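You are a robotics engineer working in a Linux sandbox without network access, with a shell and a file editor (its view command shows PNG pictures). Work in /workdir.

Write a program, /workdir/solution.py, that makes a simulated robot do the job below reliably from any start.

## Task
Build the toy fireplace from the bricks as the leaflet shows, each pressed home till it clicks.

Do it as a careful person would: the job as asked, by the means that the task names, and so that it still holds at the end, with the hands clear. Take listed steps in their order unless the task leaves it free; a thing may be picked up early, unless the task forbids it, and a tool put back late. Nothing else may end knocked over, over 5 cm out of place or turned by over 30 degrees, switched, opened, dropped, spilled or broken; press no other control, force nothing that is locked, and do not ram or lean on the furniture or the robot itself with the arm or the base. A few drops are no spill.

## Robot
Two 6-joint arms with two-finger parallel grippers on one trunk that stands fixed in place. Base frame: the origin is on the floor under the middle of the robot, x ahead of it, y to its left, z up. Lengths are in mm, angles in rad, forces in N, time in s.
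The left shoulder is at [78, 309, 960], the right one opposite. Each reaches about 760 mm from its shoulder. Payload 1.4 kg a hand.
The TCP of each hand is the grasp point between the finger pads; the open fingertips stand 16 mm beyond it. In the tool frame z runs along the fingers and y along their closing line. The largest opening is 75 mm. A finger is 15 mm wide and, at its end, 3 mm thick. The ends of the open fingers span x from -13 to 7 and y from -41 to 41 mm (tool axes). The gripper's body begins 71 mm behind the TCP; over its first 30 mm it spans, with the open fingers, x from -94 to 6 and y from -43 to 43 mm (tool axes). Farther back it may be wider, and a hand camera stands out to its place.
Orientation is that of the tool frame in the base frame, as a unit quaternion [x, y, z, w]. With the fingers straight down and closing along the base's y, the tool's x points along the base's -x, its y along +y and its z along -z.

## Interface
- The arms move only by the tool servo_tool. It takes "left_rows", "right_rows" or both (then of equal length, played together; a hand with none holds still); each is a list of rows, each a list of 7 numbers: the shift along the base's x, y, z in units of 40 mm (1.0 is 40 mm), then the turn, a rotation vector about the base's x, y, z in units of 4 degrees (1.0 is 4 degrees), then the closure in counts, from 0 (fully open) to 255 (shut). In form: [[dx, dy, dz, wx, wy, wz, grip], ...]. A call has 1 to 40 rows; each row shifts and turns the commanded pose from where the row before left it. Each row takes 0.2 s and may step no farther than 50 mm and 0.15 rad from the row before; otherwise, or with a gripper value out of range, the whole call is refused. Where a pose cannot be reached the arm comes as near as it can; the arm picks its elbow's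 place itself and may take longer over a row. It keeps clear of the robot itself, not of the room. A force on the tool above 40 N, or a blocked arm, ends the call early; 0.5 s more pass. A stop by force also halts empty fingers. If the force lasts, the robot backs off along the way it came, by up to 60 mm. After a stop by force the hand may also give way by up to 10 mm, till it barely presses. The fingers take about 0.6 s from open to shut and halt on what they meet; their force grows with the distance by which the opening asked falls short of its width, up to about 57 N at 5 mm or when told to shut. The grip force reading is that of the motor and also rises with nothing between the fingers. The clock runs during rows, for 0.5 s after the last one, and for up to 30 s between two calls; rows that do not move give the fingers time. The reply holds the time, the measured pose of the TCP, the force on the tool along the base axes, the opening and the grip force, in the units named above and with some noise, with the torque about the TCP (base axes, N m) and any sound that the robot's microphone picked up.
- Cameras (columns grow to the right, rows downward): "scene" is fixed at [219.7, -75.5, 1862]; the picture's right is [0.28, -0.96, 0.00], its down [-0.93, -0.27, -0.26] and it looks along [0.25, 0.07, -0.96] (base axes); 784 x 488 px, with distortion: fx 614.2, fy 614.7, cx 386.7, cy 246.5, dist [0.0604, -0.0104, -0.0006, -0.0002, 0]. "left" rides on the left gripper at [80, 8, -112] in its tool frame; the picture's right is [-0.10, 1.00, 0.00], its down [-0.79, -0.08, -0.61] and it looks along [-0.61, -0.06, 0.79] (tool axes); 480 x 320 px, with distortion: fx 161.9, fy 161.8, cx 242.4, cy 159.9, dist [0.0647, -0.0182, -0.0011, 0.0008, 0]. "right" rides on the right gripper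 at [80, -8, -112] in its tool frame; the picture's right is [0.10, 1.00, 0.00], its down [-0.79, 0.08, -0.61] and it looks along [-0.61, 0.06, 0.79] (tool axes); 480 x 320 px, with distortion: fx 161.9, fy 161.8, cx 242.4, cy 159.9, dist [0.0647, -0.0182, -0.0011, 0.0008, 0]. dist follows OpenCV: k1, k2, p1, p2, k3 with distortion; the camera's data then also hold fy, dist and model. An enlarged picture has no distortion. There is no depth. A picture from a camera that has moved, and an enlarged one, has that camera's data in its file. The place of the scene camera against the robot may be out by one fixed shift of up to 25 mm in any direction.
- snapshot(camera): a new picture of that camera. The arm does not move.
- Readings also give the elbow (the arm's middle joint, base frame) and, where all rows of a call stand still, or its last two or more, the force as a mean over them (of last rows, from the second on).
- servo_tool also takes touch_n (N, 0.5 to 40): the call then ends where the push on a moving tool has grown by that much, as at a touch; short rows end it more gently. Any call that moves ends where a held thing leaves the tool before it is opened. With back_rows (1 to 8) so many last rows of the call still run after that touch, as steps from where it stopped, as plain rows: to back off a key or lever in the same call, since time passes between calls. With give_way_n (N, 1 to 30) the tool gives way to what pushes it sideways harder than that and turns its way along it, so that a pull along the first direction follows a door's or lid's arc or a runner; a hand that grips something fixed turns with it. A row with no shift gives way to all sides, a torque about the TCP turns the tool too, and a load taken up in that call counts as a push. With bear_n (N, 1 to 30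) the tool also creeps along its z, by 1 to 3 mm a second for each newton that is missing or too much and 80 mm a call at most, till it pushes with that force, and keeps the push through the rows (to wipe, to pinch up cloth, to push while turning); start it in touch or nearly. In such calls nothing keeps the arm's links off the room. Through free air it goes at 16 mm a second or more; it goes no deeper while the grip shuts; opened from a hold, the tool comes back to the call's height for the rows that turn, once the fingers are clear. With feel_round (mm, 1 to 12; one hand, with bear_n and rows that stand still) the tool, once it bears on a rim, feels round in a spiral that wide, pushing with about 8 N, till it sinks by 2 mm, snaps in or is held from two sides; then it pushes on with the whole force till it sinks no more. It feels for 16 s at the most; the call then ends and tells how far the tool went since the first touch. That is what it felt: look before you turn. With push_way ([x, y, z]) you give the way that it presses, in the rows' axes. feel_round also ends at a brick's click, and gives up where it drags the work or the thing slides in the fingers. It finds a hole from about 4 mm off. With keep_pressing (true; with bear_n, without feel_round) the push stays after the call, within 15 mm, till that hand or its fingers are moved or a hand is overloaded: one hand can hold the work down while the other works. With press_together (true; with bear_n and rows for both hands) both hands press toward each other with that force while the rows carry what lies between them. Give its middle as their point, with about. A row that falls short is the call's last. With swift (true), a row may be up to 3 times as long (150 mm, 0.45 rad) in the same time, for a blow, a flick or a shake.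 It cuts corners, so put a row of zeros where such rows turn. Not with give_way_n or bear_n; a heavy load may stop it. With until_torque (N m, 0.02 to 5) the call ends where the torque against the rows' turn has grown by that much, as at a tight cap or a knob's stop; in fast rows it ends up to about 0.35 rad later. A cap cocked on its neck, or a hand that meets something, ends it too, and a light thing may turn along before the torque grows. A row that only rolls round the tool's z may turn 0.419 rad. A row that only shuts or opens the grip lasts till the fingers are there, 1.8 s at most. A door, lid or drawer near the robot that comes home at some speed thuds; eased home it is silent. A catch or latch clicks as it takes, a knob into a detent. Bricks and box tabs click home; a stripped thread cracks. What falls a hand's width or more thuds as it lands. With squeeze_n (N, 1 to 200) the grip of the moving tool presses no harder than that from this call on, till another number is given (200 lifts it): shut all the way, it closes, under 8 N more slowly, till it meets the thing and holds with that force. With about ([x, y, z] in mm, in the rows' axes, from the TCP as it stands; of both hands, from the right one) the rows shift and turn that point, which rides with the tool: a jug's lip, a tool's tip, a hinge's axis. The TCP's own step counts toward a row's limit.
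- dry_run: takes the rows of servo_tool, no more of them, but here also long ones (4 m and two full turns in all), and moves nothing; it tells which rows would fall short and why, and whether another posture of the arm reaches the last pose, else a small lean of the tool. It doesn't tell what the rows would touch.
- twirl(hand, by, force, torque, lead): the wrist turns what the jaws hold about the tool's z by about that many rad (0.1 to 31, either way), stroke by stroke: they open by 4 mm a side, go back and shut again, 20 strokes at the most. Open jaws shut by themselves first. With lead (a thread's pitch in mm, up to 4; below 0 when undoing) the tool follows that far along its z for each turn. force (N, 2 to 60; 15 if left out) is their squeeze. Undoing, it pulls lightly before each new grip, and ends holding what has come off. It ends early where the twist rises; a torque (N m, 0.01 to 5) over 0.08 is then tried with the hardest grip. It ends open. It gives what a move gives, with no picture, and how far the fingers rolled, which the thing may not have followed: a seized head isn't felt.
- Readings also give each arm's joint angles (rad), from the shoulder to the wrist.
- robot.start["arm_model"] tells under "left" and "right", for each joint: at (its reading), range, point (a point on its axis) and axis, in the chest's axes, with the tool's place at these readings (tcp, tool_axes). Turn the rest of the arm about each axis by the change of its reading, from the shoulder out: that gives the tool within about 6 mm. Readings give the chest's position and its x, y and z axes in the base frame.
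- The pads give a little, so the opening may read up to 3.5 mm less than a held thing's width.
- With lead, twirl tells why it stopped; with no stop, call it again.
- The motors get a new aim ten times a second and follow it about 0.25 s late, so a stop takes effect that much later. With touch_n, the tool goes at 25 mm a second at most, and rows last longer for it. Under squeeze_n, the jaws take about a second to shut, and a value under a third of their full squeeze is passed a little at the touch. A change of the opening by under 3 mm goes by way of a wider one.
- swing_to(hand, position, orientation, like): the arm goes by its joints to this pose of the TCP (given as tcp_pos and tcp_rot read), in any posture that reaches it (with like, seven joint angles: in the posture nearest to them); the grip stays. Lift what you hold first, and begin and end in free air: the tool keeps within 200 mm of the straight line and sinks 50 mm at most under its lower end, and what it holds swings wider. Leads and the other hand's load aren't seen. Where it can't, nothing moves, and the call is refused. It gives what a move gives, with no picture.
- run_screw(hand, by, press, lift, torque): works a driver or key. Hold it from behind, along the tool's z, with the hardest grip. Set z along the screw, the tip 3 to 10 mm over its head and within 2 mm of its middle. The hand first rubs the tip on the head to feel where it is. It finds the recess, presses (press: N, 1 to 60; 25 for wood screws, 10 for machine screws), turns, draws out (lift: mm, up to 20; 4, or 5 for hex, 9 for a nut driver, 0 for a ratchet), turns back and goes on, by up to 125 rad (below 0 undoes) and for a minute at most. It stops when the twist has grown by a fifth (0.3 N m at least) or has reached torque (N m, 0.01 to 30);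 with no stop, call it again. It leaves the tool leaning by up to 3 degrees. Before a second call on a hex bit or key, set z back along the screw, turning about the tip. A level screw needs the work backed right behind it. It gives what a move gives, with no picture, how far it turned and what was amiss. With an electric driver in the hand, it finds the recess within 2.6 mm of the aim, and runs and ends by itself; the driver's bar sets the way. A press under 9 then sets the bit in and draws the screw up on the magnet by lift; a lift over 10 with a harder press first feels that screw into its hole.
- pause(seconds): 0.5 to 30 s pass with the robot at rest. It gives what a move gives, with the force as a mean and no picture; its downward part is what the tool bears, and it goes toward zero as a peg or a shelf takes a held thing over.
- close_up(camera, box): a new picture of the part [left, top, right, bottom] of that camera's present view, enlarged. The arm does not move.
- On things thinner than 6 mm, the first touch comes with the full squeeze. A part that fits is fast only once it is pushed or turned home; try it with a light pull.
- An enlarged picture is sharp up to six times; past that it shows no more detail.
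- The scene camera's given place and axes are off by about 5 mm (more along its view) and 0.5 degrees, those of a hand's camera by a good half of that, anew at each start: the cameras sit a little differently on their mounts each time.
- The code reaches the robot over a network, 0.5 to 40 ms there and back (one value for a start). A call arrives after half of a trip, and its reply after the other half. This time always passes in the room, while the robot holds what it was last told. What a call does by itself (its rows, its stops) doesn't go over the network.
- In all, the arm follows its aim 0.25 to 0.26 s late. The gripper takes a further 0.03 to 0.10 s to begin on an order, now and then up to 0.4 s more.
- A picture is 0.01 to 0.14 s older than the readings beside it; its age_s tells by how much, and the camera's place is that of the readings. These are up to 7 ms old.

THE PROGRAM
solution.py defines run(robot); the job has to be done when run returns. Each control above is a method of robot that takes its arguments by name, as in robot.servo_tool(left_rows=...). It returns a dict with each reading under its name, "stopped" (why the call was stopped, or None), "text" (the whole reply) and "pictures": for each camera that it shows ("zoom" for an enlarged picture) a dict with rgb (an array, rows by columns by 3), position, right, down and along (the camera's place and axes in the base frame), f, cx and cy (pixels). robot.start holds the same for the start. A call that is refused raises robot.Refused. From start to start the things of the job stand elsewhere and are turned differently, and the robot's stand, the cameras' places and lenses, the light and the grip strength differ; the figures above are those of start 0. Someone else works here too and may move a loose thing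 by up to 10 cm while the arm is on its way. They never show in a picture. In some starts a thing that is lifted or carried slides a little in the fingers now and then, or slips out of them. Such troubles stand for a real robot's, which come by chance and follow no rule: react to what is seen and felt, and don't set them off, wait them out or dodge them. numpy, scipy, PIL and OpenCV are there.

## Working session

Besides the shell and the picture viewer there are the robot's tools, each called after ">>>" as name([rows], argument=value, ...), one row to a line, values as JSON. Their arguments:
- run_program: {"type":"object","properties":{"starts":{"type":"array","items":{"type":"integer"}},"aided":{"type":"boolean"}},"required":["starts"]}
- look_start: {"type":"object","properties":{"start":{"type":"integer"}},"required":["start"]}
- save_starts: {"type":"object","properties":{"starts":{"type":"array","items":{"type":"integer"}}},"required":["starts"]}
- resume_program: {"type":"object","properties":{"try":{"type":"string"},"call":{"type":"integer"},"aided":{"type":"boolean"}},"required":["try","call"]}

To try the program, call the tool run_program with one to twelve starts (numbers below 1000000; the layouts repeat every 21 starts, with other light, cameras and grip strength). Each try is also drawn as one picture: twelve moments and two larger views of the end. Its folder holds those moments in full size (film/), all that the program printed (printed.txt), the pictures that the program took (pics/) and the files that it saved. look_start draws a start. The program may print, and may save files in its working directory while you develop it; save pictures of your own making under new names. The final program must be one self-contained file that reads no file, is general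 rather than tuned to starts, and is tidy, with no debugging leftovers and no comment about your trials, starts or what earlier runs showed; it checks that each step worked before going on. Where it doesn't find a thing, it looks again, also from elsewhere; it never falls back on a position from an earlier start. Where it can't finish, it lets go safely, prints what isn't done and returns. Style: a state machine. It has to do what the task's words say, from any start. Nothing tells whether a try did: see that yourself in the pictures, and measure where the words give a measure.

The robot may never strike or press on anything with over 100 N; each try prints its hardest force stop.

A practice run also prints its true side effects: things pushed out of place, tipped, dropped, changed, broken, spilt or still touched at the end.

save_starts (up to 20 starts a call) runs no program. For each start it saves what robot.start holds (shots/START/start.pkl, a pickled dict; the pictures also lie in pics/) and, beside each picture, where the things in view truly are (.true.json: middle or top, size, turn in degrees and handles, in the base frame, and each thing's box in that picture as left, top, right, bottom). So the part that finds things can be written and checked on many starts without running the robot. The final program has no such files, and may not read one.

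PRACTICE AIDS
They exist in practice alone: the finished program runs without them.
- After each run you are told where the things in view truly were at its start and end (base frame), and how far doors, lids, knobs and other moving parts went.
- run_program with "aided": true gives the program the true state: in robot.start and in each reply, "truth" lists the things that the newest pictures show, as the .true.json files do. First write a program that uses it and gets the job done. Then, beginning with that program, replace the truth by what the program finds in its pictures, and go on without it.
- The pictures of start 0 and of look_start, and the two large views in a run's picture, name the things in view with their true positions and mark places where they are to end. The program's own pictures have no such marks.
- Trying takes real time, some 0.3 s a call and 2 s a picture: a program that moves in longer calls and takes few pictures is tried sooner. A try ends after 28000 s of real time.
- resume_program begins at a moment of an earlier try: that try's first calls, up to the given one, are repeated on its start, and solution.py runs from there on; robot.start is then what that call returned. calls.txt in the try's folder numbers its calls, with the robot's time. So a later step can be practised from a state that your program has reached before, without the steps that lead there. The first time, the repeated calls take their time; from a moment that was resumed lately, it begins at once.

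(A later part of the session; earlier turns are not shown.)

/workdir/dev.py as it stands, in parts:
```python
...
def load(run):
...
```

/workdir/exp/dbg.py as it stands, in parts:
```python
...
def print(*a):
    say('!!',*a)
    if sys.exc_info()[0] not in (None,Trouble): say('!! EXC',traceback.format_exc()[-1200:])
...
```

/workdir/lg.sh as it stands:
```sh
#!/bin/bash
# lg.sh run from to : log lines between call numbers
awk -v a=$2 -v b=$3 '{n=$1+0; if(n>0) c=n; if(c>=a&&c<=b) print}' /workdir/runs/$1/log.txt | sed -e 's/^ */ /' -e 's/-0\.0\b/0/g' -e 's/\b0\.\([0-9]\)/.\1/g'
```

View /workdir/tmp/a.png

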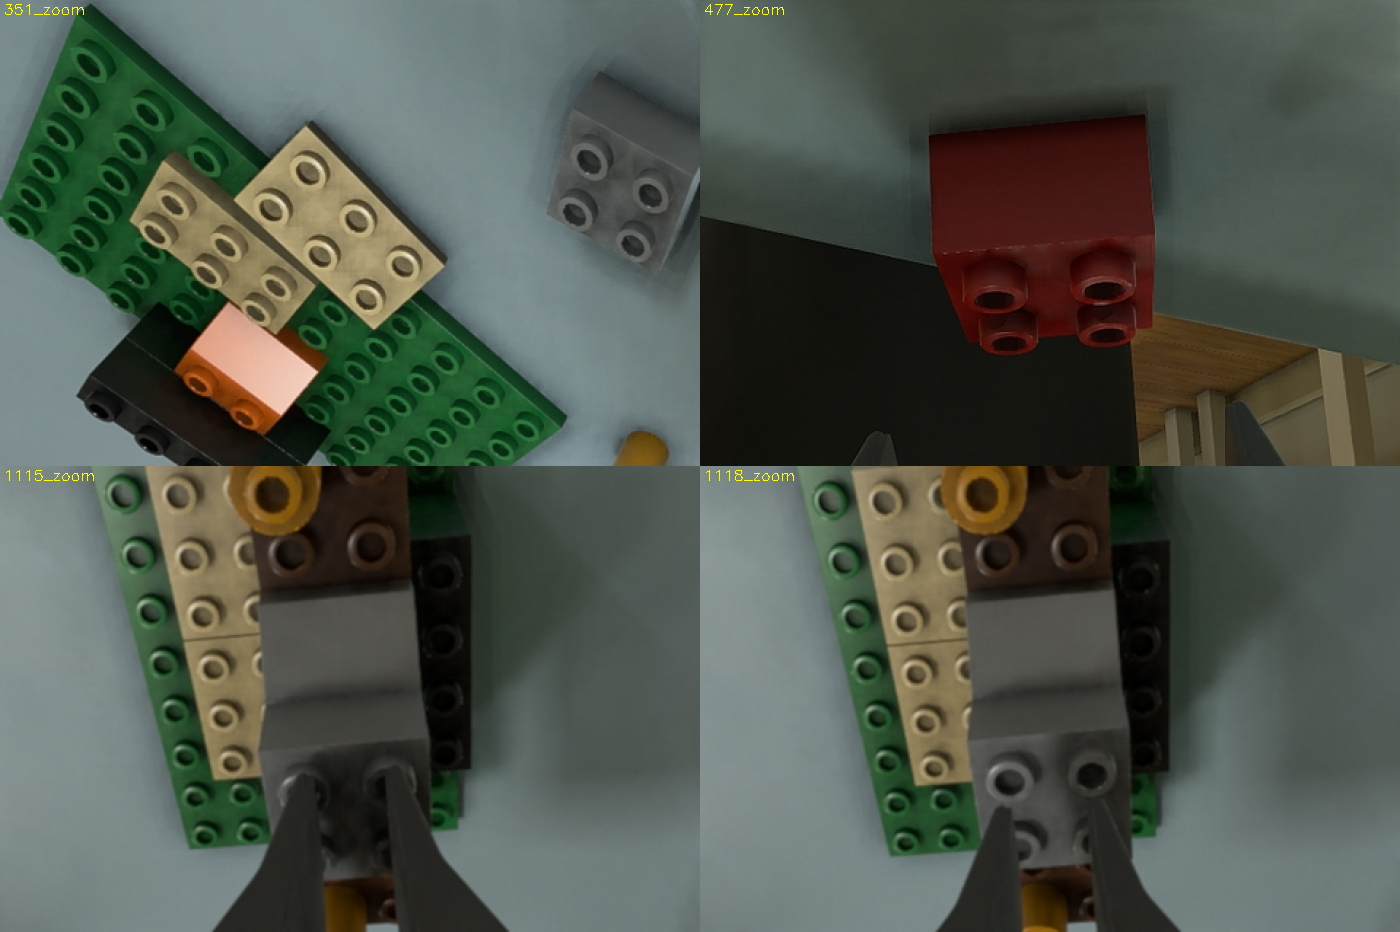

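```bash
cd /workdir && ./lg.sh 041_start2002 690 900 | grep -v -e '->' -e sight | cut -c1-170; cat st.py | head -40
```

```text
 690 gauge [.84 .78 .78] [-.43 .37 7.13] [.1 -.3 .0] [487.1 143.7 744.6] -94.0 H [.5 .3 -.7 .2 -.9 -.1]
 692 gauge [.85 .80 .80] [-.20 .27 3.04] [-.1 0 -.1] [486.6 144.5 744.4] -94.0 H [.5 .3 -.6 .2 -.9 -.1]
 693 push 15 ['click']
 697 gauge [.84 .81 .82] [-.27 .29 -.16] [.3 .1 -.1] [487.6 143.1 745.2] -94.1
 ===== 15 grey sloped brick right spin 0 tilt -20 [.0 .0 11.9] [617 -210 -110] [400 0 -60]
 708 hand [.66] [1.3 .2 .4 .3 -.6 0] w 30.5
 ===== 15 grey sloped brick left spin 0 tilt 0 [.0 .0 9.5] [399 1 -60] GOAL
 723 hand [.82] [-.6 .1 .7 .5 -.7 -.2] w 30.5
 724 model [.77] [488.0 144.3 745.1] -94.1
 727 gauge [.84 .84] [-2.85 .63 13.25] [.3 .6 -.3] [487.9 145.0 744.6] -93.9 H [-.5 .0 .9 .4 -1.1 -.2]
 729 gauge [.84 .86] [-2.53 1.32 6.80] [.1 .4 .1] [487.4 143.5 744.6] -94.0 H [-.4 0 .8 .4 -1.3 -.2]
 731 gauge [.84 .85] [-1.23 -.89 5.21] [-.3 .0 .1] [488.2 143.9 745.1] -94.0 H [-.4 0 .8 .4 -1.3 -.2]
 733 gauge [.84 .84] [-.40 1.20 4.90] [.1 -.3 .2] [486.7 143.7 744.2] -94.1 H [-.4 0 .7 .4 -1.3 -.2]
 734 nudge [.12 -.29 .00] .3
 735 gauge [.83 .84] [-.38 .09 3.18] [-.6 -.3 0] [484.1 144.3 744.2] -94.0 H [-.3 0 .6 .4 -1.3 -.2]
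 736 push 15 []
 737 gauge [.84 .81] [-.31 .02 .71] [-.1 -.1 .0] [483.2 143.3 744.1] -94.1 H [-.4 .0 .7 .4 -1.3 -.2]
 738 rock 16 ['click']
 play 739 left ['heard: pop']
 742 gauge [.84 .81 .82] [.09 -.05 1.37] [-.1 .2 .2] [484.4 143.1 745.4] -94.1
 744 gauge [.85 .82 .81] [.28 -.04 1.69] [.0 .1 .2] [483.8 142.5 744.8] -94.3
 746 gauge [.84 .84 .89] [.61 .01 1.92] [.0 -.1 .1] [483.7 142.4 744.8] -94.3
 748 gauge [.85 .90 .91] [.65 .06 1.90] [.2 -.1 .0] [483.9 142.2 744.6] -94.3
 750 gauge [.85 .81 .88] [.31 -.06 1.42] [-.1 .1 .1] [483.8 143.2 744.6] -94.3
 753 gauge [.84 .79 .80] [.14 -.02 1.30] [0 .5 .3] [484.4 143.5 744.8] -94.2
 ===== 16 yellow round brick left spin 0 tilt 0 [-1.5 .0 9.5] [368 98 0] GOAL
 763 hand [.75] [1.0 -.1 .4 .2 .2 0] w 14.5
 764 model [.81] [484.5 144.4 744.9] -94.0
 767 gauge [.81 .76 .79] [-.67 -.34 11.71] [0 .1 -.1] [484.4 144.3 744.4] -94.1 H [1.0 -.1 .4 .3 .4 0]
 769 gauge [.80 .75 .77] [-.80 -.59 7.16] [.0 .3 -.1] [484.5 144.2 744.4] -94.1 H [.9 -.1 .4 .3 .6 0]
 771 gauge [.80 .76 .77] [-.67 .01 3.37] [.1 .2 -.1] [484.2 143.7 743.9] -94.1 H [.9 -.1 .3 .3 .6 0]
 772 push 16 []
 773 gauge [.80 .77 .80] [-.29 -.02 2.71] [-.2 .1 .0] [484.0 143.7 743.0] -94.1 H [1.3 -.1 -.3 .3 .8 0]
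 774 nudge [.32 -.02 .00] .3
 775 gauge [.80 .75 .80] [-.96 .06 3.92] [-.1 -.3 .5] [483.4 142.9 743.5] -94.2 H [.5 -.1 .9 .3 .7 0]
 play 776 left ['heard: click, pop']
 776 nudge [.41 -.03 .00] .4
 777 gauge [.80 .71 .76] [-.27 -.14 .33] [-.4 -1.1 0] [482.8 139.6 744.3] -93.6 H [.4 0 1.3 .3 .7 0]
 778 push 17 ['click']
 782 gauge [.79 .77 .78] [-.31 -.05 .35] [-.1 .1 .1] [483.6 139.8 745.0] -93.6
 ===== 17 yellow round brick left spin 0 tilt 0 [-1.5 .0 9.5] [458 383 -0] GOAL
 792 hand [.80] [.1 0 .3 .2 -.1 -.1] w 14.5
 793 model [.77] [483.7 140.0 744.9] -93.5
 796 gauge [.80 .82] [-.74 2.34 11.13] [.2 -.1 0] [483.4 139.6 744.9] -93.5 H [0 0 .3 .1 -.1 -.1]
 798 gauge [.81 .81] [-1.38 .35 7.59] [.1 .0 .0] [483.3 138.8 744.5] -93.6 H [.0 0 .3 .0 -.2 -.1]
 800 gauge [.81 .80 .82] [-.95 1.22 7.08] [.2 .0 .1] [483.0 137.8 744.9] -93.7 H [0 -.1 .4 0 -.2 -.1]
 802 gauge [.81 .77 .79] [.05 1.07 6.80] [.2 .1 .1] [482.9 138.0 745.0] -93.7 H [-.1 -.1 .5 -.1 -.2 -.1]
 804 gauge [.82 .81] [.30 -.12 2.82] [-.1 .2 .2] [482.6 139.0 744.6] -93.8 H [-.2 0 .7 -.1 -.3 -.1]
 805 push 18 ['click']
 809 gauge [.81 .71 .85] [1.25 -.43 2.88] [-.4 .5 0] [483.1 138.7 745.2] -93.7
 ===== 18 grey 2x2 brick right spin 0 tilt 20 [.0 .0 11.9] [537 -61 24] [460 -20 30]
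 822 hand [.84] [-.3 .1 .7 .0 0 .0] w 30.5
 ===== 18 grey 2x2 brick left spin 0 tilt 0 [.0 .0 9.5] [460 -20 -150] GOAL
 837 hand [.82] [.6 -.1 -.6 .1 -.2 0] w 30.7
 838 model [.77] [483.6 139.6 744.9] -93.6
 841 gauge [.83 .84] [.22 -.45 9.37] [0 .3 .0] [483.7 139.6 744.9] -93.5 H [.5 -.1 -.4 .0 -.3 0]
 843 gauge [.84 .84] [-.12 .31 8.62] [.2 .3 .0] [483.5 139.8 744.7] -93.5 H [.4 -.1 -.3 0 -.4 -.1]
 845 gauge [.85 .87] [-.10 -.00 3.46] [-.1 -.1 .1] [483.1 141.0 744.0] -93.5 H [.5 -.2 -.3 -.1 -.4 0]
 846 push 18 []
 847 gauge [.84 .86] [.05 .04 .51] [.2 -.3 -.1] [483.1 141.4 743.6] -93.5 H [.5 -.2 -.3 -.1 -.4 0]
 play 848 left ['heard: pop, click']
 848 rock 18 []
 849 gauge [.83 .87] [.11 .05 .60] [.4 -.2 -.2] [482.5 142.1 743.3] -93.4 H [.5 -.2 -.2 -.3 -.5 0]
 853 gauge [.83 .87 .88] [.14 .03 .59] [.3 -.1 0] [483.8 140.3 745.0] -93.5
 855 gauge [.83 .48 .89] [.33 .10 1.03] [.4 -.2 -.1] [483.1 138.6 744.5] -93.7
 857 gauge [.84 .88 .88] [.14 .04 .80] [.4 -.1 .0] [483.3 138.3 744.9] -93.7
 859 gauge [.83 .88 .88] [.20 .01 .89] [.4 -.2 .0] [483.6 138.7 744.8] -93.7
 861 gauge [.84 .84 .86] [.23 .01 .95] [.4 -.1 .1] [483.0 139.8 744.1] -93.6
 862 push 18 []
 863 gauge [.83 .85 .87] [.12 .01 .72] [.4 .5 .1] [483.2 140.0 743.4] -93.6
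 864 rock 18 []
 865 gauge [.83 .86 .87] [.22 .05 .98] [.4 .6 -.1] [482.9 140.4 743.3] -93.7
 868 gauge [.83 .89 .90] [.20 .16 .93] [.5 .5 -.2] [483.6 140.5 744.5] -93.5
 870 gauge [.80 .46 .80] [.04 .21 .67] [.2 -.7 .0] [483.3 138.3 745.0] -93.8
 872 gauge [.80 .79 .79] [.10 .07 .39] [.2 -.6 -.3] [483.7 138.3 745.4] -93.9
 874 gauge [.81 .75 .76] [.10 .11 .42] [.3 -.6 -.3] [483.8 138.9 745.1] -93.8
 876 gauge [.80 .76 .77] [-.00 .00 .59] [.2 -.5 -.7] [483.1 137.9 744.4] -93.8
 877 push 18 []
 878 gauge [.79 .75 .76] [.03 .05 .65] [.2 -.6 -.6] [483.0 138.2 743.4] -93.7
 879 rock 18 []
 880 gauge [.81 .74 .75] [.08 .04 .57] [.2 -.5 -.6] [482.7 137.0 743.6] -93.9
 883 gauge [.80 .78 .78] [.16 .07 .24] [0 -.5 -.2] [483.3 138.3 745.4] -93.8
 885 gauge [.80 .49 .81] [.06 .12 .55] [.3 -.8 0] [484.5 140.0 745.4] -93.6
 887 gauge [.80 .77 .77] [-.03 .18 .62] [.4 -.5 -.2] [484.1 140.1 745.1] -93.6
 889 gauge [.80 .75 .75] [-.03 .14 .69] [.3 -.4 -.3] [483.9 139.6 744.8] -93.7
 892 gauge [.80 .71 .75] [-.08 .03 .79] [.1 -.5 -.6] [483.1 138.5 743.8] -93.7
 893 push 18 []
 894 gauge [.80 .74 .75] [.05 -.07 .53] [.0 -.5 -.8] [482.6 138.1 743.6] -93.7
 895 rock 18 []
 896 gauge [.80 .76 .76] [.08 -.01 .58] [.2 -.6 -.6] [482.7 138.5 743.4] -93.7
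 899 gauge [.80 .79 .79] [.01 .12 .73] [.4 -.7 0] [483.6 139.3 745.1] -93.7
#!/usr/bin/env python3
# st.py RUNPREFIX : per-try statistics from log.txt
import sys,glob,re
for d in sorted(glob.glob('/workdir/runs/%s*'%sys.argv[1])):
    try: L=open(d+'/log.txt').read().split('\n')
    except Exception: print(d,'no log'); continue
    segs=[];cur=None
    for l in L:
        if l.startswith('====='):
            w=l.split(); cur=dict(n=w[1],name=w[2][:3]+('' if 'GOAL' in l else '~'),ev=''); segs.append(cur)
        elif cur is not None:
            if ' nudge ' in l: cur['ev']+='n'
            elif re.search(r'\d push ',l): cur['ev']+='P' if l.rstrip().endswith("'click']") else 'p'
            elif re.search(r'\d rock ',l): cur['ev']+='R' if l.rstrip().endswith("'click']") else 'r'
            elif '-> PRESS' in l: cur['ev']+='|'
            elif '-> RETAKE' in l: cur['ev']+='X'
            elif 'RAKE ->' in l: cur['ev']+='K'
            elif 'DRAG ->' in l: cur['ev']+='D'
            elif l.startswith('!!') and 'is built' not in l: cur['ev']+='!'
            if 'play' in l and 'pop' in l: cur['ev']+='O'
            if 'play' in l and 'thud' in l: cur['ev']+='T'
    print(d.split('/')[-1],' '.join('%s:%s'%(s['name'],s['ev']) for s in segs))
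    n=0
    for l in L:
        m=re.match(r'\s*(\d+) ',l)
        if m: n=m.group(1)
        if l.startswith('!!') or 'Traceback' in l: print('     ',n,l[:150])
```

```bash
cd /workdir && ls runs/041_start2002 | head; grep -n -i -E 'click|pop' runs/041_start2002/calls.txt | cut -c1-160 | head -40; ./lg.sh 041_start2002 500 690 | grep -v -e '->' -e sight | cut -c1-120
```

```text
0083_model.jpg
0085_model.jpg
0087_model.jpg
0093_model.jpg
0096_sight.jpg
0098_sight.jpg
0101_sight.jpg
0104_sight.jpg
0106_sight.jpg
0108_sight.jpg
 !! CARRY: TEST DROP of white 1x2 brick at [409 388 837]
 506 id [418 399] ('white 1x2 brick', '[409.7 387.0 744.8 171.9]')
 loose 10 missing [] doubts ['[804 -155]', '[617 -126]']
 ===== 9 white 1x2 brick left spin 90 tilt 0 [.0 .0 9.5] [410 387 172] GOAL
 516 hand [.80] [.1 1.1 .3 -.1 .1 .2] w 30.3
 517 model [.80] [485.7 141.5 745.4] -93.4
 520 gauge [.81 .84] [.33 -.17 11.53] [-.1 .1 .2] [485.7 142.0 745.0] -93.4 H [.0 .9 .5 -.2 .0 .2]
 522 gauge [.82 .84] [.15 -1.29 5.54] [-.3 .3 .2] [485.9 142.1 745.3] -93.4 H [.0 .9 .6 -.1 .1 .2]
 524 gauge [.82 .83] [1.07 -.01 4.09] [0 -.2 .0] [485.8 143.7 744.6] -93.4 H [0 .8 .7 -.1 .1 .2]
 525 nudge [-.32 .00 .00] .3
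 526 gauge [.82 .85] [.96 -.08 4.28] [-.2 -.2 .1] [486.1 144.7 744.4] -93.3 H [0 .8 .8 -.1 .0 .3]
 527 push 9 []
 528 gauge [.81 .82] [.37 .02 3.32] [-.5 -.8 .2] [485.4 143.0 744.1] -93.6 H [.1 1.3 -.1 -.2 .1 .2]
 529 nudge [.22 -.08 .00] .2
 530 gauge [.82 .80] [.29 -.87 3.07] [-.5 .1 -.2] [485.9 143.5 744.4] -93.4 H [.1 1.5 -.4 -.3 .1 .2]
 531 push 9 []
 532 gauge [.82 .80 .83] [.33 -.86 3.06] [-.5 -.2 -.2] [485.5 142.6 744.1] -93.6 H [.1 1.4 -.3 -.4 .1 .2]
 533 nudge [-.29 .20 .00] .4
 534 gauge [.82 .84] [1.03 -.42 4.12] [-.2 .5 .1] [485.7 143.5 744.5] -93.4 H [.0 .8 .8 -.1 .1 .2]
 535 nudge [-.44 .19 .00] .5
 536 gauge [.82 .83] [.85 -.37 4.34] [-.1 .2 0] [486.0 144.4 744.7] -93.3 H [0 .7 .9 -.1 .1 .2]
 537 push 9 []
 538 gauge [.82 .84] [.87 -.36 4.38] [-.3 -.7 .0] [485.6 143.3 743.4] -93.5 H [0 .7 .9 0 .1 .3]
 539 nudge [-.52 .28 .00] .6
 540 gauge [.82 .83] [-.15 .23 .45] [0 1.1 .4] [487.1 145.4 744.9] -93.9 H [0 .7 .9 .1 .1 .2]
 541 push 10 ['click']
 545 gauge [.81 .89 .91] [.17 .15 .63] [-.3 .2 .1] [488.1 144.3 745.7] -94.0
 ===== 10 white arch right spin 0 tilt 0 [.0 .0 9.5] [325 -221 76] [340 0 75]
 556 hand [.88] [-.4 .1 .4 .0 .1 0] w 30.6
 ===== 10 white arch left spin 0 tilt 0 [.0 .0 9.5] [340 -1 -105] GOAL
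 571 hand [.79] [.3 .0 .2 .3 -.2 .1] w 30.4
 572 model [.77] [488.2 145.2 744.9] -93.9
 574 gauge [.80 .77 .77] [-2.21 .22 11.72] [.3 -.1 0] [488.1 146.9 744.8] -93.7 H [.2 .1 .3 .4 -.2 .1]
 576 gauge [.80 .79 .80] [-2.33 -.16 4.40] [-.2 .1 .0] [488.2 145.2 745.4] -93.8 H [.2 .2 .3 .6 -.2 .1]
 578 gauge [.79 .80 .80] [-1.83 1.29 6.05] [.1 .1 .1] [487.5 144.6 745.2] -93.9 H [.2 .2 .3 .6 -.2 .1]
 580 gauge [.79 .80] [-1.22 .19 6.05] [0 .1 0] [487.3 144.2 745.9] -93.9 H [.2 .2 .3 .6 -.2 .1]
 582 gauge [.79 .79 .79] [-.15 .19 3.58] [-.2 -.1 0] [486.6 143.4 744.7] -94.0 H [.2 .2 .3 .6 -.3 .1]
 583 push 11 ['click']
 587 gauge [.80 .85 .85] [-.23 .14 .42] [-.1 .1 0] [487.4 144.7 745.2] -94.0
 ===== 11 white 1x2 brick left spin 90 tilt 10 [.0 3.5 10.7] [393 -82 -165] GOAL
 597 hand [.72] [-.1 .1 -.9 .3 .2 .2] w 30.8
 598 model [.84] [487.6 145.5 744.7] -93.8
 600 gauge [.84 .77 .77] [-2.45 .87 11.60] [.2 .3 -.2] [487.8 145.8 744.7] -93.7 H [-.1 .1 -.9 .3 .2 .2]
 602 gauge [.84 .78 .78] [-2.17 -.26 7.47] [-.2 .3 .3] [487.6 145.1 744.4] -93.8 H [-.1 .1 -.9 .3 .2 .2]
 604 gauge [.84 .81] [-1.46 -.65 4.38] [-.3 0 .3] [487.6 144.8 745.2] -93.8 H [-.1 .0 -.9 .3 .2 .2]
 606 gauge [.85 .82] [-1.29 .49 4.03] [0 -.1 0] [486.8 144.3 744.2] -94.0 H [0 .0 -.9 .2 .2 .2]
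 607 nudge [.30 -.12 .00] .3
 608 gauge [.85 .82] [-.10 -.11 2.48] [-.1 -.4 .4] [486.2 144.1 744.6] -94.1 H [-.1 -.1 -.8 .0 .2 .2]
 609 push 12 ['click']
 613 gauge [.85 .88 .88] [.07 -.22 .13] [-.4 -.1 0] [487.0 144.3 745.1] -94.0
 ===== 12 brown 2x4 plate left spin 0 tilt 0 [.0 .0 3.0] [386 158 53] GOAL
 625 hand [.80] [0 0 .2 .2 -.1 -.1] w 30.6
 626 model [.77] [487.1 144.4 745.1] -94.1
 628 gauge [.78 .82] [-.44 -.15 12.54] [.1 -.1 -.3] [486.8 144.5 744.5] -94.1 H [0 0 .2 .2 -.1 -.2]
 630 gauge [.78 .80] [-.67 -.49 6.67] [-.2 .2 .2] [486.5 143.9 744.5] -94.1 H [.0 0 .2 .3 -.1 -.1]
 632 gauge [.78 .79 .79] [.26 .05 3.03] [0 .2 .1] [486.5 144.5 744.0] -94.0 H [-.1 0 .3 .3 -.1 -.1]
 633 push 13 ['click']
 637 gauge [.76 .83 .84] [.27 .17 -.41] [.6 -.2 .2] [487.1 145.3 744.9] -94.0
 ===== 13 brown 2x4 plate left spin 0 tilt 0 [.0 .0 3.0] [505 443 -4] GOAL
 647 hand [.84] [-.2 -.1 .3 .1 -.4 .0] w 31.0
 648 model [.80] [487.0 144.9 744.7] -94.0
 650 gauge [.81 .81] [2.77 -.71 10.51] [.1 .4 -.1] [487.3 145.5 744.8] -93.9 H [-.2 0 .5 .1 -.4 .1]
 652 gauge [.81 .83] [.61 .31 7.08] [.1 -.1 .1] [487.3 145.7 744.6] -93.8 H [-.2 0 .5 .1 -.5 .0]
 654 gauge [.82 .82] [-.27 .25 3.03] [.1 -.2 .1] [487.0 146.1 744.1] -93.9 H [-.3 -.1 .6 .1 -.4 .0]
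 655 push 14 ['click']
 659 gauge [.81 .84 .85] [-.29 .44 -.47] [1.0 .7 -.2] [487.3 144.3 745.5] -94.0
 ===== 14 grey sloped brick right spin 180 tilt 0 [.0 .0 9.5] [421 -443 -168] [420 -60 -120]
 670 hand [.78] [.4 -.1 -.3 .2 -.3 .2] w 30.3
 ===== 14 grey sloped brick left spin 180 tilt 0 [.0 .0 9.5] [420 -60 -120] GOAL
 685 hand [.76] [.4 .2 -.8 .2 -.5 -.1] w 30.5
 686 model [.79] [487.2 143.9 744.9] -94.1
 688 gauge [.84 .78 .79] [.30 .23 10.90] [.2 -.4 0] [487.4 144.6 744.6] -94.0 H [.5 .2 -.7 .2 -.8 -.1]
 690 gauge [.84 .78 .78] [-.43 .37 7.13] [.1 -.3 .0] [487.1 143.7 744.6] -94.0 H [.5 .3 -.7 .2 -.9 -.1]
```

```bash
cd /workdir && ./lg.sh 041_start2002 900 1060 | grep -v -e sight | grep -v -e 'PRESS ->' -e 'CHECK ->' -e 'RECOVER ->' | cut -c1-100; sed -n '/^LEAFLET/,/^GOALS/p' src/b_shapes.py
```

```text
 901 gauge [.80 .78 .81] [.06 .16 .50] [.3 -.7 0] [483.5 139.5 744.8] -93.6
 903 gauge [.80 .78 .78] [.10 .16 .49] [.4 -.7 -.1] [483.9 140.1 744.7] -93.6
 905 gauge [.80 .74 .74] [.14 .00 .43] [.2 -.5 -.8] [484.1 140.0 745.0] -93.6
 907 gauge [.80 .54 .75] [-.06 .01 .74] [.1 -.5 -.6] [483.4 139.5 744.0] -93.5
 908 push 18 []
 909 gauge [.80 .76 .76] [.02 .01 .67] [.1 -.6 -.6] [483.5 139.5 744.0] -93.6
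 910 rock 18 []
 911 gauge [.80 .74 .75] [.09 -.00 .39] [.1 -.5 -.7] [483.6 139.0 743.8] -93.6
 914 gauge [.80 .79 .80] [.04 .16 .53] [.3 -.7 0] [483.6 139.2 745.1] -93.7
 914 CHOOSE -> MEND
 914 MEND -> PRESS
 916 gauge [.76 .77 .81] [-.13 .33 1.31] [-1.1 -.5 .1] [483.6 138.1 744.9] -93.8
 918 gauge [.79 .80 .83] [.02 .23 .66] [-.1 .1 0] [483.3 138.8 744.5] -93.8
 920 gauge [.79 .88 .88] [.15 .09 .21] [0 .3 0] [483.2 138.8 744.6] -93.7
 922 gauge [.80 .80 .85] [.08 .15 .24] [.7 .5 -.1] [482.0 139.1 743.4] -93.7
 923 push 18 []
 924 gauge [.79 .80 .83] [.36 -.11 -.52] [.9 .5 -.1] [482.3 139.2 743.5] -93.6
 925 rock 18 []
 926 gauge [.79 .79 .81] [.46 -.21 -.79] [1.0 .5 -.2] [482.2 140.3 743.4] -93.5
 929 gauge [.74 .33 .79] [-.10 .31 .93] [-.2 -.3 .1] [483.3 139.6 744.4] -93.6
 929 CHOOSE -> MEND
 929 MEND -> PRESS
 932 model [.67] [484.1 140.7 744.9] -93.6
 933 gauge [.68 .50 .83] [-.67 .48 2.05] [-.4 -.9 -.1] [484.2 140.7 744.9] -93.5
 933 gauge  [-.67 .48 2.05] [-.4 -.9 -.1] [484.2 140.7 744.9] -93.5
 936 model [.67] [483.6 141.0 744.4] -93.5
 937 gauge [.70 .78 .80] [-1.04 .71 2.37] [-.4 .2 -.1] [483.7 141.0 744.4] -93.5
 937 gauge  [-1.04 .71 2.37] [-.4 .2 -.1] [483.7 141.0 744.4] -93.5
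 940 model [.64] [482.9 140.5 745.1] -94.0
 941 gauge [.70 .84 .85] [-1.17 .78 2.50] [-.1 .2 -.1] [483.8 140.5 745.1] -93.5
 941 gauge  [-1.17 .78 2.50] [-.1 .2 -.1] [483.8 140.5 745.1] -93.5
 945 model [.68] [482.9 139.6 744.3] -93.6
 946 gauge [.70 .62 .83] [-1.56 1.01 3.37] [-.1 0 -.1] [482.8 139.6 744.2] -93.6
 946 gauge  [-1.56 1.01 3.37] [-.1 0 -.1] [482.8 139.6 744.2] -93.6
 947 nudge [.27 -.17 .00] .3
 949 model [.67] [481.8 137.7 744.6] -93.5
 950 gauge [.70 .56 .79] [-1.56 1.02 3.40] [.0 .2 .5] [481.8 137.7 744.5] -93.4
 950 gauge  [-1.56 1.02 3.40] [.0 .2 .5] [481.8 137.7 744.5] -93.4
 951 nudge [.36 -.26 .00] .4
 952 gauge [.70 .58 .81] [-1.30 .85 2.74] [-.5 .3 .3] [480.5 136.8 743.8] -92.9
 953 nudge [.45 -.36 .00] .6
 954 gauge [.71 .56 .80] [-1.02 .69 2.07] [-.5 .2 0] [478.3 134.9 744.3] -92.2
 955 nudge [.53 -.45 .00] .7
 956 gauge [.72 .45 .78] [-1.03 .71 2.09] [-.7 -.5 -.2] [475.4 133.1 744.3] -91.1
 957 nudge [.62 -.54 .00] .8
 958 gauge [.71 .29 .77] [-.98 .63 1.98] [-.8 -.6 .7] [473.1 131.1 744.6] -91.0
 959 push 18 []
 960 gauge [.71 .34 .73] [.04 .10 -.23] [-.2 .1 .3] [472.1 128.6 745.0] -91.2
 961 rock 18 []
 962 gauge [.72 .69 .76] [-.64 .45 1.28] [.3 -.5 -.2] [471.5 128.8 744.6] -91.2
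 966 model [.67] [471.9 129.2 744.9] -91.3
 967 gauge [.69 .77 .78] [-.63 .37 1.88] [.6 -.3 .0] [472.0 129.4 745.1] -91.2
 967 gauge  [-.63 .37 1.88] [.6 -.3 .0] [472.0 129.4 745.1] -91.2
 967 CHOOSE -> MEND
 967 MEND -> PRESS
 !! PRESS: no fingertip gets onto the beige 2x3 plate
 969 CHOOSE -> MEND
 969 MEND -> PRESS
 !! PRESS: no fingertip gets onto the beige 2x3 plate
 971 CHOOSE -> MEND
 971 MEND -> PRESS
 !! PRESS: no fingertip gets onto the orange sloped brick
 973 CHOOSE -> MEND
 973 MEND -> PRESS
 !! PRESS: no fingertip gets onto the black 1x4 brick
 975 CHOOSE -> MEND
 975 MEND -> PRESS
 !! PRESS: no fingertip gets onto the black 1x4 brick
 977 CHOOSE -> MEND
 977 MEND -> PRESS
 !! PRESS: no fingertip gets onto the orange sloped brick
 979 CHOOSE -> MEND
 979 MEND -> PRESS
 !! PRESS: no fingertip gets onto the beige 2x3 plate
 981 CHOOSE -> MEND
 981 MEND -> PRESS
 !! PRESS: no fingertip gets onto the beige 2x3 plate
 983 CHOOSE -> MEND
 983 MEND -> PRESS
 986 model [.74] [472.5 129.7 744.3] -91.5
 987 gauge [.69 .49 .85] [-.85 -.33 2.25] [1.3 -.4 .2] [472.4 129.5 743.9] -91.5
 987 gauge  [-.85 -.33 2.25] [1.3 -.4 .2] [472.4 129.5 743.9] -91.5
 990 model [.73] [472.2 129.1 744.2] -91.5
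 991 gauge [.65 .78 .78] [-1.17 -.48 2.31] [.9 -.4 .4] [472.1 129.0 743.6] -91.5
 991 gauge  [-1.17 -.48 2.31] [.9 -.4 .4] [472.1 129.0 743.6] -91.5
 994 model [.75] [471.8 129.5 744.5] -91.7
 995 gauge [.66 .80 .83] [-1.08 -.45 2.01] [1.5 .7 .3] [472.0 129.3 744.1] -91.5
 995 gauge  [-1.08 -.45 2.01] [1.5 .7 .3] [472.0 129.3 744.1] -91.5
 998 model [.72] [470.6 128.6 744.0] -91.8
 999 gauge [.60 .79 .81] [-1.15 -.46 2.05] [.9 .7 .1] [471.2 128.5 743.8] -91.5
 999 gauge  [-1.15 -.46 2.05] [.9 .7 .1] [471.2 128.5 743.8] -91.5
 1000 nudge [.30 .12 .00] .3
 1002 model [.70] [471.8 128.1 744.2] -91.3
 1003 gauge [.72 .57 .79] [-1.43 .50 2.61] [-.2 .4 .1] [471.9 128.1 744.2] -91.3
 1003 gauge  [-1.43 .50 2.61] [-.2 .4 .1] [471.9 128.1 744.2] -91.3
 1004 nudge [.39 -.02 .00] .4
 1006 model [.72] [471.3 126.7 744.0] -91.3
 1007 gauge [.70 .72 .77] [-1.29 .51 2.35] [0 .5 .7] [471.4 126.8 744.2] -91.2
 1007 gauge  [-1.29 .51 2.35] [0 .5 .7] [471.4 126.8 744.2] -91.2
 1008 nudge [.48 -.12 .00] .5
 1009 gauge [.71 .63 .76] [-.87 .34 1.50] [-.1 .4 .4] [471.0 125.3 744.1] -90.9
 1010 push 18 []
 1012 model [.72] [470.7 124.5 743.5] -91.0
 1013 gauge [.69 .76 .78] [-.70 .27 1.04] [-.2 .7 0] [470.7 124.6 743.6] -90.9
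 1013 gauge  [-.70 .27 1.04] [-.2 .7 0] [470.7 124.6 743.6] -90.9
 1014 rock 18 []
 1016 model [.71] [471.0 125.1 743.6] -90.8
 1017 gauge [.69 .78 .83] [-.26 .20 .19] [-.2 .8 -.1] [470.9 125.1 743.5] -90.9
 1017 gauge  [-.26 .20 .19] [-.2 .8 -.1] [470.9 125.1 743.5] -90.9
 1021 model [.72] [471.4 125.2 744.9] -91.3
 1022 gauge [.61 .85 .85] [-.92 -.43 2.17] [.8 -.5 .5] [471.2 125.0 744.1] -91.3
 1022 gauge  [-.92 -.43 2.17] [.8 -.5 .5] [471.2 125.0 744.1] -91.3
 1022 CHOOSE -> MEND
 1022 MEND -> PRESS
 1024 gauge [.78 .83 .85] [-.12 .38 1.75] [-.1 -.7 -.2] [471.6 124.3 744.6] -91.1
 1026 gauge [.78 .80 .86] [-.27 .48 1.78] [.7 0 -.2] [471.5 124.5 744.9] -91.0
 1028 gauge [.78 .82 .87] [-.39 .66 2.42] [.7 -.2 -.3] [471.6 124.8 744.4] -91.0
 1030 gauge [.79 .48 .87] [-.33 .55 1.97] [.6 -.2 -.3] [471.1 124.7 744.4] -91.0
 1031 push 18 []
 1032 gauge [.80 .84 .85] [-.35 .60 2.08] [.7 0 -.2] [470.3 124.5 743.2] -90.9
 1033 nudge [.16 -.28 .00] .3
 1034 gauge [.80 .27 .86] [-.19 .36 1.47] [-.4 -.9 .7] [471.0 124.7 744.0] -90.9
 1035 push 18 []
 1036 gauge [.78 .81 .81] [-.25 .51 1.82] [.8 .0 .2] [470.3 124.4 743.5] -90.9
 1037 rock 18 []
 1038 gauge [.79 .82 .83] [-.24 .53 1.83] [.8 .0 -.1] [470.2 124.6 743.3] -90.8
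 1041 gauge [.79 .86 .87] [-.09 .37 1.59] [-.2 -.2 .2] [471.5 125.2 744.9] -91.0
 1041 CHOOSE -> MEND
 1041 MEND -> PRESS
 1043 gauge [.81 .77 .79] [.16 .12 .29] [.4 -.6 -.2] [472.1 125.8 745.1] -90.8
 1045 gauge [.81 .73 .73] [.23 -.04 .05] [.1 -.2 -.7] [472.4 125.9 744.7] -90.8
 1047 gauge [.81 .72 .72] [.17 -.05 .17] [-.1 -.2 -.6] [472.2 126.3 744.7] -90.8
 1049 gauge [.81 .68 .71] [.15 .06 .30] [.2 -.2 -.3] [471.5 125.3 743.9] -90.8
 1050 push 18 []
 1051 gauge [.82 .72 .72] [.28 .01 .11] [.0 -.4 -.3] [471.1 125.1 744.2] -90.8
 1052 rock 18 []
 1053 gauge [.81 .73 .73] [.24 .01 .25] [-.1 -.3 -.3] [471.1 125.5 744.1] -90.8
 1056 gauge [.80 .76 .77] [.01 .02 .48] [.3 -.4 -.4] [472.0 125.8 744.8] -90.9
 1056 CHOOSE -> INSPECT
 1056 INSPECT -> WITHDRAW
 !! Not done: the click of a brick that is in place
 1057 WITHDRAW -> DONE
LEAFLET = (
    (Goal(BLACK, 4.5, 0),),
    (Goal(BLACK, 4.5, 0, BRICK),),
    (Goal(FLAME, 4.5, 1.5, yaw=-90),),
    (Goal(HEARTH, 3, 3.5), Goal(HEARTH, 6, 3.5)),
    (Goal(RED, 1.5, 1.5), Goal(RED, 7.5, 1.5)),
    (Goal(RED, 1.5, 1.5, BRICK), Goal(RED, 7.5, 1.5, BRICK)),
    (Goal(ARCH, 4.5, 1.5, 2 * BRICK), Goal(WHITE, 1, 1.5, 2 * BRICK, 90), Goal(WHITE, 8, 1.5, 2 * BRICK, 90)),
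    (Goal(MANTEL, 2.5, 1.5, 3 * BRICK), Goal(MANTEL, 6.5, 1.5, 3 * BRICK)),
    (Goal(HOOD, 3.5, 1.5, SHELF, 180), Goal(HOOD, 5.5, 1.5, SHELF)),
    (Goal(CHIMNEY, 4.5, 1.5, SHELF + BRICK), Goal(CANDLE, 1, 2, SHELF), Goal(CANDLE, 8, 2, SHELF)),
)
GOALS = [goal for step in LEAFLET for goal in step]
```

```bash
cd /workdir && cat runs/0*/log.txt | grep -o "heard: [a-z, ]*" | sort | uniq -c; grep -h -o "\['click'[^]]*\]" runs/0*/log.txt | sort | uniq -c; ls runs/041_start2002 | grep -v jpg; ls runs/041_start2002/film; grep -n "sounds" src/d_arm.py
```

```text
      1 heard: click, click, pop
     85 heard: click, pop
     29 heard: click, pop, click
      8 heard: click, pop, click, pop
      3 heard: click, pop, click, pop, click, pop
      1 heard: click, pop, click, pop, click, pop, click, pop
     42 heard: pop
      4 heard: pop, click
      1 heard: pop, pop, thud, thud
     10 heard: thud
      1 heard: thud, thud
      1 ['click', 'pop', 'click', 'pop', 'click', 'pop']
      3 ['click', 'pop', 'click']
      3 ['click', 'pop']
   2218 ['click']
calls.txt
film
film.png
log.pkl
log.txt
pics
printed.txt
snap.pkl
solution.py
00_0s.png
01_45s.png
02_97s.png
03_173s.png
04_252s.png
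05_397s.png
06_550s.png
07_805s.png
08_943s.png
09_1160s.png
10_1362s.png
11_1677s.png
63:    def __init__(self, robot, side, sounds):
64:        self.robot, self.side, self.sounds = robot, side, sounds
86:        self.sounds += re.findall("click|pop", str(reply.get("heard")))
```

View /workdir/runs/041_start2002/film.png

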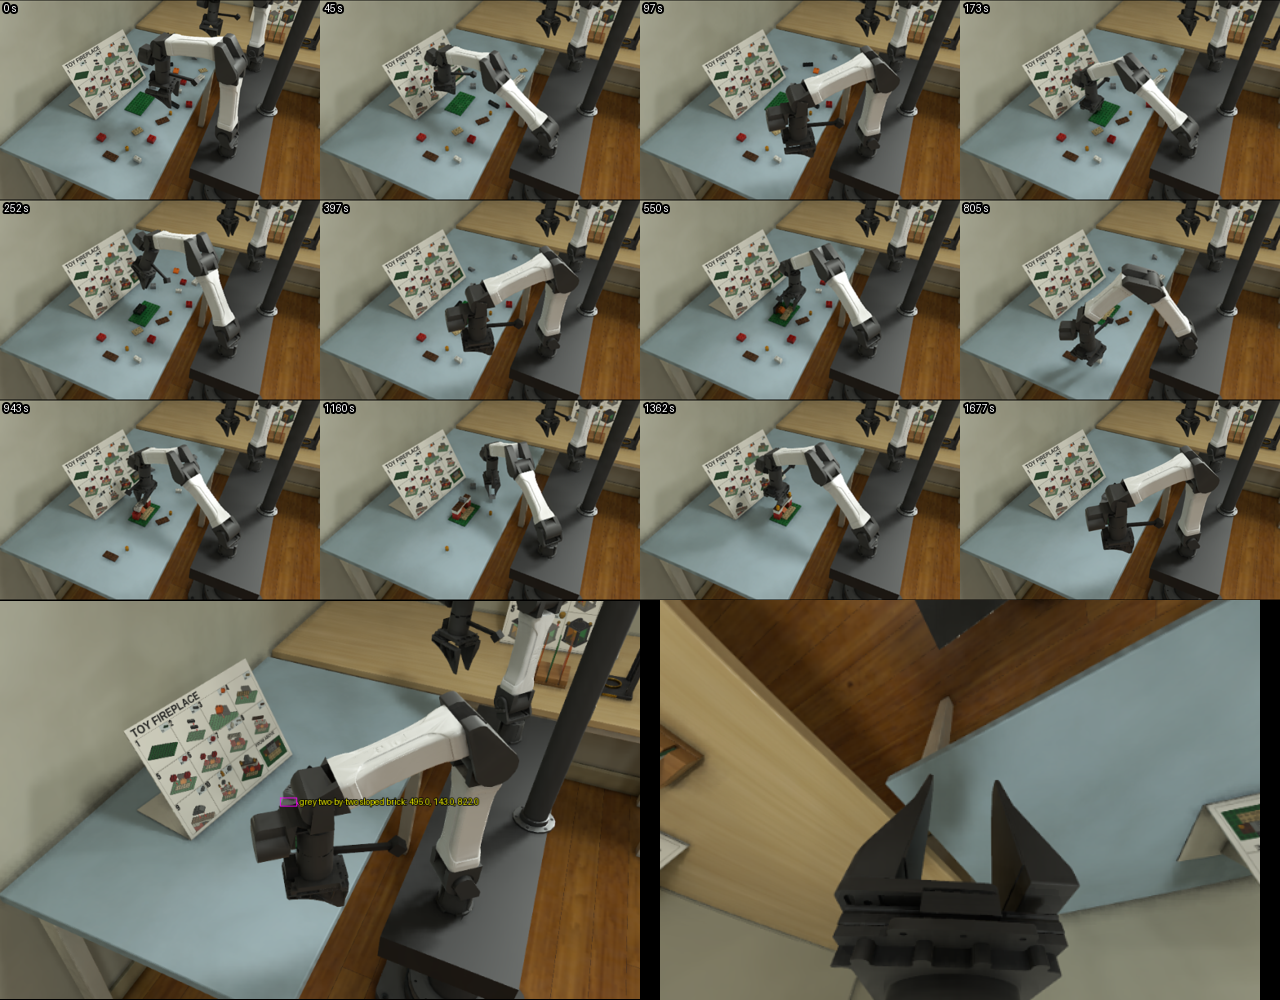

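```bash
cd /workdir && cat > tmp/heard.py <<'E'
import pickle,sys
L=pickle.load(open('/workdir/runs/%s/log.pkl'%sys.argv[1],'rb'))
print(type(L),len(L), type(L[0]))
e=L[5]
print(e.keys() if isinstance(e,dict) else [type(x) for x in e])
E
./py tmp/heard.py 041_start2002; sed -n 1,40p dev.py
```

```text
<class 'tuple'> 2 <class 'dict'>
import sys; sys.path.insert(0,'/workdir')
from lib import *
import lib
import pickle,time,types,json,glob,os
exec(open('/workdir/exp/rec.py').read())
def load(run):
    st,L=pickle.load(open(f'/workdir/runs/{run}/log.pkl','rb'))
    fs=sorted([f for f in glob.glob(f'/workdir/runs/{run}/pics/*.png') if not os.path.basename(f).startswith('000')],key=lambda f:int(os.path.basename(f).split('_')[0]))
    i=0
    for n,k,r in L:
        for c,p in (r.get('pictures') or {}).items():
            p['file']=fs[i] if i<len(fs) else None; i+=1
    if i!=len(fs): print('pictures',i,'files',len(fs))
    return st,L
def getpic(r):
    p=list(r['pictures'].values())[0]
    return Picture(dict(p,rgb=cv2.imread(p['file'])[:,:,::-1]))
def survey(run):
    st,L=load(run); o=pickle.load(open(f'/workdir/runs/{run}/out.pkl','rb'))
    A={h:Arm(types.SimpleNamespace(start=st),h,[]) for h in ('left','right')}
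    for h,a in A.items(): a.errors,a.eye=o['arms'][h]; a.width=46
    V=[]
    for d in o['pics']:
        p=getpic(L[d['call']][2]); a=A[d['side']]; V.append((d,p,a.camera_at(p.read@inv(a.mount)),a.screens()))
    return A,o['B'],V,st
def ids(run):
    st,L=load(run); S,I=pickle.load(open(f'/workdir/runs/{run}/snap.pkl','rb'))
    return {n:(getpic(L[n-1][2]),cam,[Solid(*s) for s in sc],col,place) for n,cam,sc,col,place in I}
def sheet(ims,cols,name='a'):
    ims=list(ims)
    while len(ims)%cols: ims.append(ims[0]*0)
    cv2.imwrite(f'/workdir/tmp/{name}.png',np.vstack([np.hstack(ims[i:i+cols]) for i in range(0,len(ims),cols)]))
def label(im,t): im=np.ascontiguousarray(im); cv2.putText(im,t,(3,14),0,.5,(0,255,255),1); return im
def drops(run):
    st,L=load(run); S,D,T,off=pickle.load(open(f'/workdir/runs/{run}/drop.pkl','rb'))
    for d in D: d['pic']=getpic(L[d['n']-1][2]); d['screens']=[Solid(*s) for s in d['screens']]
    return S,D,T,off,st
@functools.lru_cache(None)
def snaps(run):
    return pickle.load(open(f'/workdir/runs/{run}/log.pkl','rb'))[0],pickle.load(open(f'/workdir/runs/{run}/snap.pkl','rb'))[0]Traceback (most recent call last):
  File "/workdir/tmp/heard.py", line 4, in <module>
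    e=L[5]
      ~^^^
IndexError: tuple index out of range
```

```bash
cd /workdir && cat > tmp/heard.py <<'E'
import pickle,sys
st,L=pickle.load(open('/workdir/runs/%s/log.pkl'%sys.argv[1],'rb'))
for i,(n,k,r) in enumerate(L,1):
    if r.get('heard') and i>640: print(i,n,r['heard'])
print(L[850][2].keys())
for c in map(int,sys.argv[2:]):
    t=L[c-1][2].get('truth')
    print(c, t if not t else [(x.get('name','')[:14], x.get('middle',x.get('top'))) for x in t])
E
./py tmp/heard.py 041_start2002 737 742 753 777 782 809 847 849 853 1056 | cut -c1-900
```

```text
655 servo_tool click
693 servo_tool click
738 servo_tool click
739 servo_tool pop
749 servo_tool click
776 servo_tool click, pop
778 servo_tool click
805 servo_tool click
848 servo_tool pop, click
dict_keys(['stopped', 'text', 'time_s', 'left_tcp_pos', 'left_tcp_rot', 'left_contact_force', 'left_mean force', 'left_moment', 'left_width', 'left_gripper_force', 'left_joint angles', 'left_elbow', 'right_tcp_pos', 'right_tcp_rot', 'right_contact_force', 'right_mean force', 'right_moment', 'right_width', 'right_gripper_force', 'right_joint angles', 'right_elbow', "left joints allow a turn about the tool's z of", 'chest position', 'chest axes', 'truth', 'pictures'])
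737 [('green base pla', None), ('black one-by-f', None), ('black one-by-f', None), ('orange two-by-', None), ('beige two-by-t', None), ('beige two-by-t', None), ('red two-by-two', None), ('red two-by-two', None), ('red two-by-two', None), ('red two-by-two', None), ('white two-by-s', None), ('white one-by-t', None), ('white one-by-t', None), ('brown two-by-f', None), ('brown two-by-f', None), ('grey two-by-tw', None)]
742 [('green base pla', None), ('black one-by-f', None), ('black one-by-f', None), ('orange two-by-', None), ('beige two-by-t', None), ('beige two-by-t', None), ('red two-by-two', None), ('red two-by-two', None), ('red two-by-two', None), ('red two-by-two', None), ('white two-by-s', None), ('white one-by-t', None), ('white one-by-t', None), ('brown two-by-f', None), ('brown two-by-f', None), ('grey two-by-tw', None)]
753 [('green base pla', None), ('black one-by-f', None), ('black one-by-f', None), ('orange two-by-', None), ('beige two-by-t', None), ('beige two-by-t', None), ('red two-by-two', None), ('red two-by-two', None), ('red two-by-two', None), ('red two-by-two', None), ('white two-by-s', None), ('white one-by-t', None), ('white one-by-t', None), ('brown two-by-f', None), ('brown two-by-f', None), ('grey two-by-tw', None)]
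777 [('green base pla', None), ('black one-by-f', None), ('black one-by-f', None), ('orange two-by-', None), ('beige two-by-t', None), ('beige two-by-t', None), ('red two-by-two', None), ('red two-by-two', None), ('red two-by-two', None), ('red two-by-two', None), ('white two-by-s', None), ('white one-by-t', None), ('white one-by-t', None), ('brown two-by-f', None), ('brown two-by-f', None), ('grey two-by-tw', None)]
782 [('green base pla', None), ('black one-by-f', None), ('black one-by-f', None), ('orange two-by-', None), ('beige two-by-t', None), ('beige two-by-t', None), ('red two-by-two', None), ('red two-by-two', None), ('red two-by-two', None), ('red two-by-two', None), ('white two-by-s', None), ('white one-by-t', None), ('white one-by-t', None), ('brown two-by-f', None), ('brown two-by-f', None), ('grey two-by-tw', None)]
809 [('green base pla', None), ('black one-by-f', None), ('black one-by-f', None), ('orange two-by-', None), ('beige two-by-t', None), ('beige two-by-t', None), ('red two-by-two', None), ('red two-by-two', None), ('red two-by-two', None), ('red two-by-two', None), ('white two-by-s', None), ('white one-by-t', None), ('white one-by-t', None), ('brown two-by-f', None), ('brown two-by-f', None), ('grey two-by-tw', None)]
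847 [('green base pla', None), ('black one-by-f', None), ('black one-by-f', None), ('orange two-by-', None), ('beige two-by-t', None), ('beige two-by-t', None), ('red two-by-two', None), ('red two-by-two', None), ('red two-by-two', None), ('red two-by-two', None), ('white two-by-s', None), ('white one-by-t', None), ('white one-by-t', None), ('brown two-by-f', None), ('brown two-by-f', None), ('grey two-by-tw', None)]
849 [('green base pla', None), ('black one-by-f', None), ('black one-by-f', None), ('orange two-by-', None), ('beige two-by-t', None), ('beige two-by-t', None), ('red two-by-two', None), ('red two-by-two', None), ('red two-by-two', None), ('red two-by-two', None), ('white two-by-s', None), ('white one-by-t', None), ('white one-by-t', None), ('brown two-by-f', None), ('brown two-by-f', None), ('grey two-by-tw', None)]
853 [('green base pla', None), ('black one-by-f', None), ('black one-by-f', None), ('orange two-by-', None), ('beige two-by-t', None), ('beige two-by-t', None), ('red two-by-two', None), ('red two-by-two', None), ('red two-by-two', None), ('red two-by-two', None), ('white two-by-s', None), ('white one-by-t', None), ('white one-by-t', None), ('brown two-by-f', None), ('brown two-by-f', None), ('grey two-by-tw', None)]
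1056 [('green base pla', None), ('black one-by-f', None), ('black one-by-f', None), ('orange two-by-', None), ('beige two-by-t', None), ('beige two-by-t', None), ('red two-by-two', None), ('red two-by-two', None), ('red two-by-two', None), ('red two-by-two', None), ('white two-by-s', None), ('white one-by-t', None), ('white one-by-t', None), ('brown two-by-f', None), ('brown two-by-f', None), ('grey two-by-tw', None)]
```

```bash
cd /workdir && cat > tmp/heard.py <<'E'
import pickle,sys
st,L=pickle.load(open('/workdir/runs/%s/log.pkl'%sys.argv[1],'rb'))
t=L[int(sys.argv[2])-1][2].get('truth'); print(t[3])
key=[k for k,v in t[3].items() if isinstance(v,list) and len(v)==3][0]
print('    ',' '.join('%6s'%x['name'][:3] for x in t))
for c in map(int,sys.argv[2:]):
    t=L[c-1][2].get('truth')
    print('%4d'%c,' '.join('%6.1f'%x[key][2] for x in t))
E
./py tmp/heard.py 041_start2002 697 737 742 753 777 782 809 847 849 853 914 1056 | cut -c1-400
```

```text
{'name': 'orange two-by-two sloped brick', 'centre': [511.0, 145.0, 758.0], 'size': [32.0, 32.0, 23.0], 'yaw': 176.0, 'tilt': 0, 'foot_top_z': [746.0, 770.0]}
        gre    bla    bla    ora    bei    bei    red    red    red    red    whi    whi    whi    bro    bro    gre
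 697  745.0  758.0  777.0  758.0  752.0  752.0  777.0  758.0  758.0  777.0  796.0  796.0  796.0  809.0  809.0  822.0
 737  745.0  758.0  777.0  758.0  752.0  752.0  777.0  758.0  758.0  777.0  797.0  797.0  797.0  809.0  809.0  822.0
 742  745.0  758.0  777.0  758.0  752.0  752.0  777.0  758.0  758.0  777.0  796.0  796.0  796.0  809.0  809.0  822.0
 753  745.0  758.0  777.0  758.0  752.0  752.0  777.0  758.0  758.0  777.0  796.0  796.0  796.0  809.0  809.0  822.0
 777  745.0  758.0  777.0  758.0  752.0  752.0  777.0  758.0  758.0  777.0  796.0  796.0  796.0  809.0  809.0  822.0
 782  745.0  758.0  777.0  758.0  752.0  752.0  777.0  758.0  758.0  777.0  796.0  796.0  796.0  809.0  809.0  822.0
 809  745.0  758.0  777.0  758.0  752.0  752.0  777.0  758.0  758.0  777.0  796.0  796.0  796.0  809.0  809.0  822.0
 847  745.0  758.0  777.0  758.0  752.0  752.0  777.0  758.0  758.0  777.0  797.0  797.0  797.0  809.0  809.0  822.0
 849  745.0  758.0  777.0  758.0  752.0  752.0  777.0  758.0  758.0  777.0  796.0  796.0  797.0  809.0  809.0  822.0
 853  745.0  758.0  777.0  758.0  752.0  752.0  777.0  758.0  758.0  777.0  797.0  797.0  797.0  809.0  809.0  822.0
 914  745.0  758.0  777.0  758.0  752.0  752.0  777.0  758.0  758.0  777.0  797.0  797.0  797.0  809.0  809.0  822.0
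1056  745.0  758.0  777.0  758.0  752.0  752.0  777.0  758.0  758.0  777.0  796.0  796.0  796.0  809.0  809.0  822.0
```

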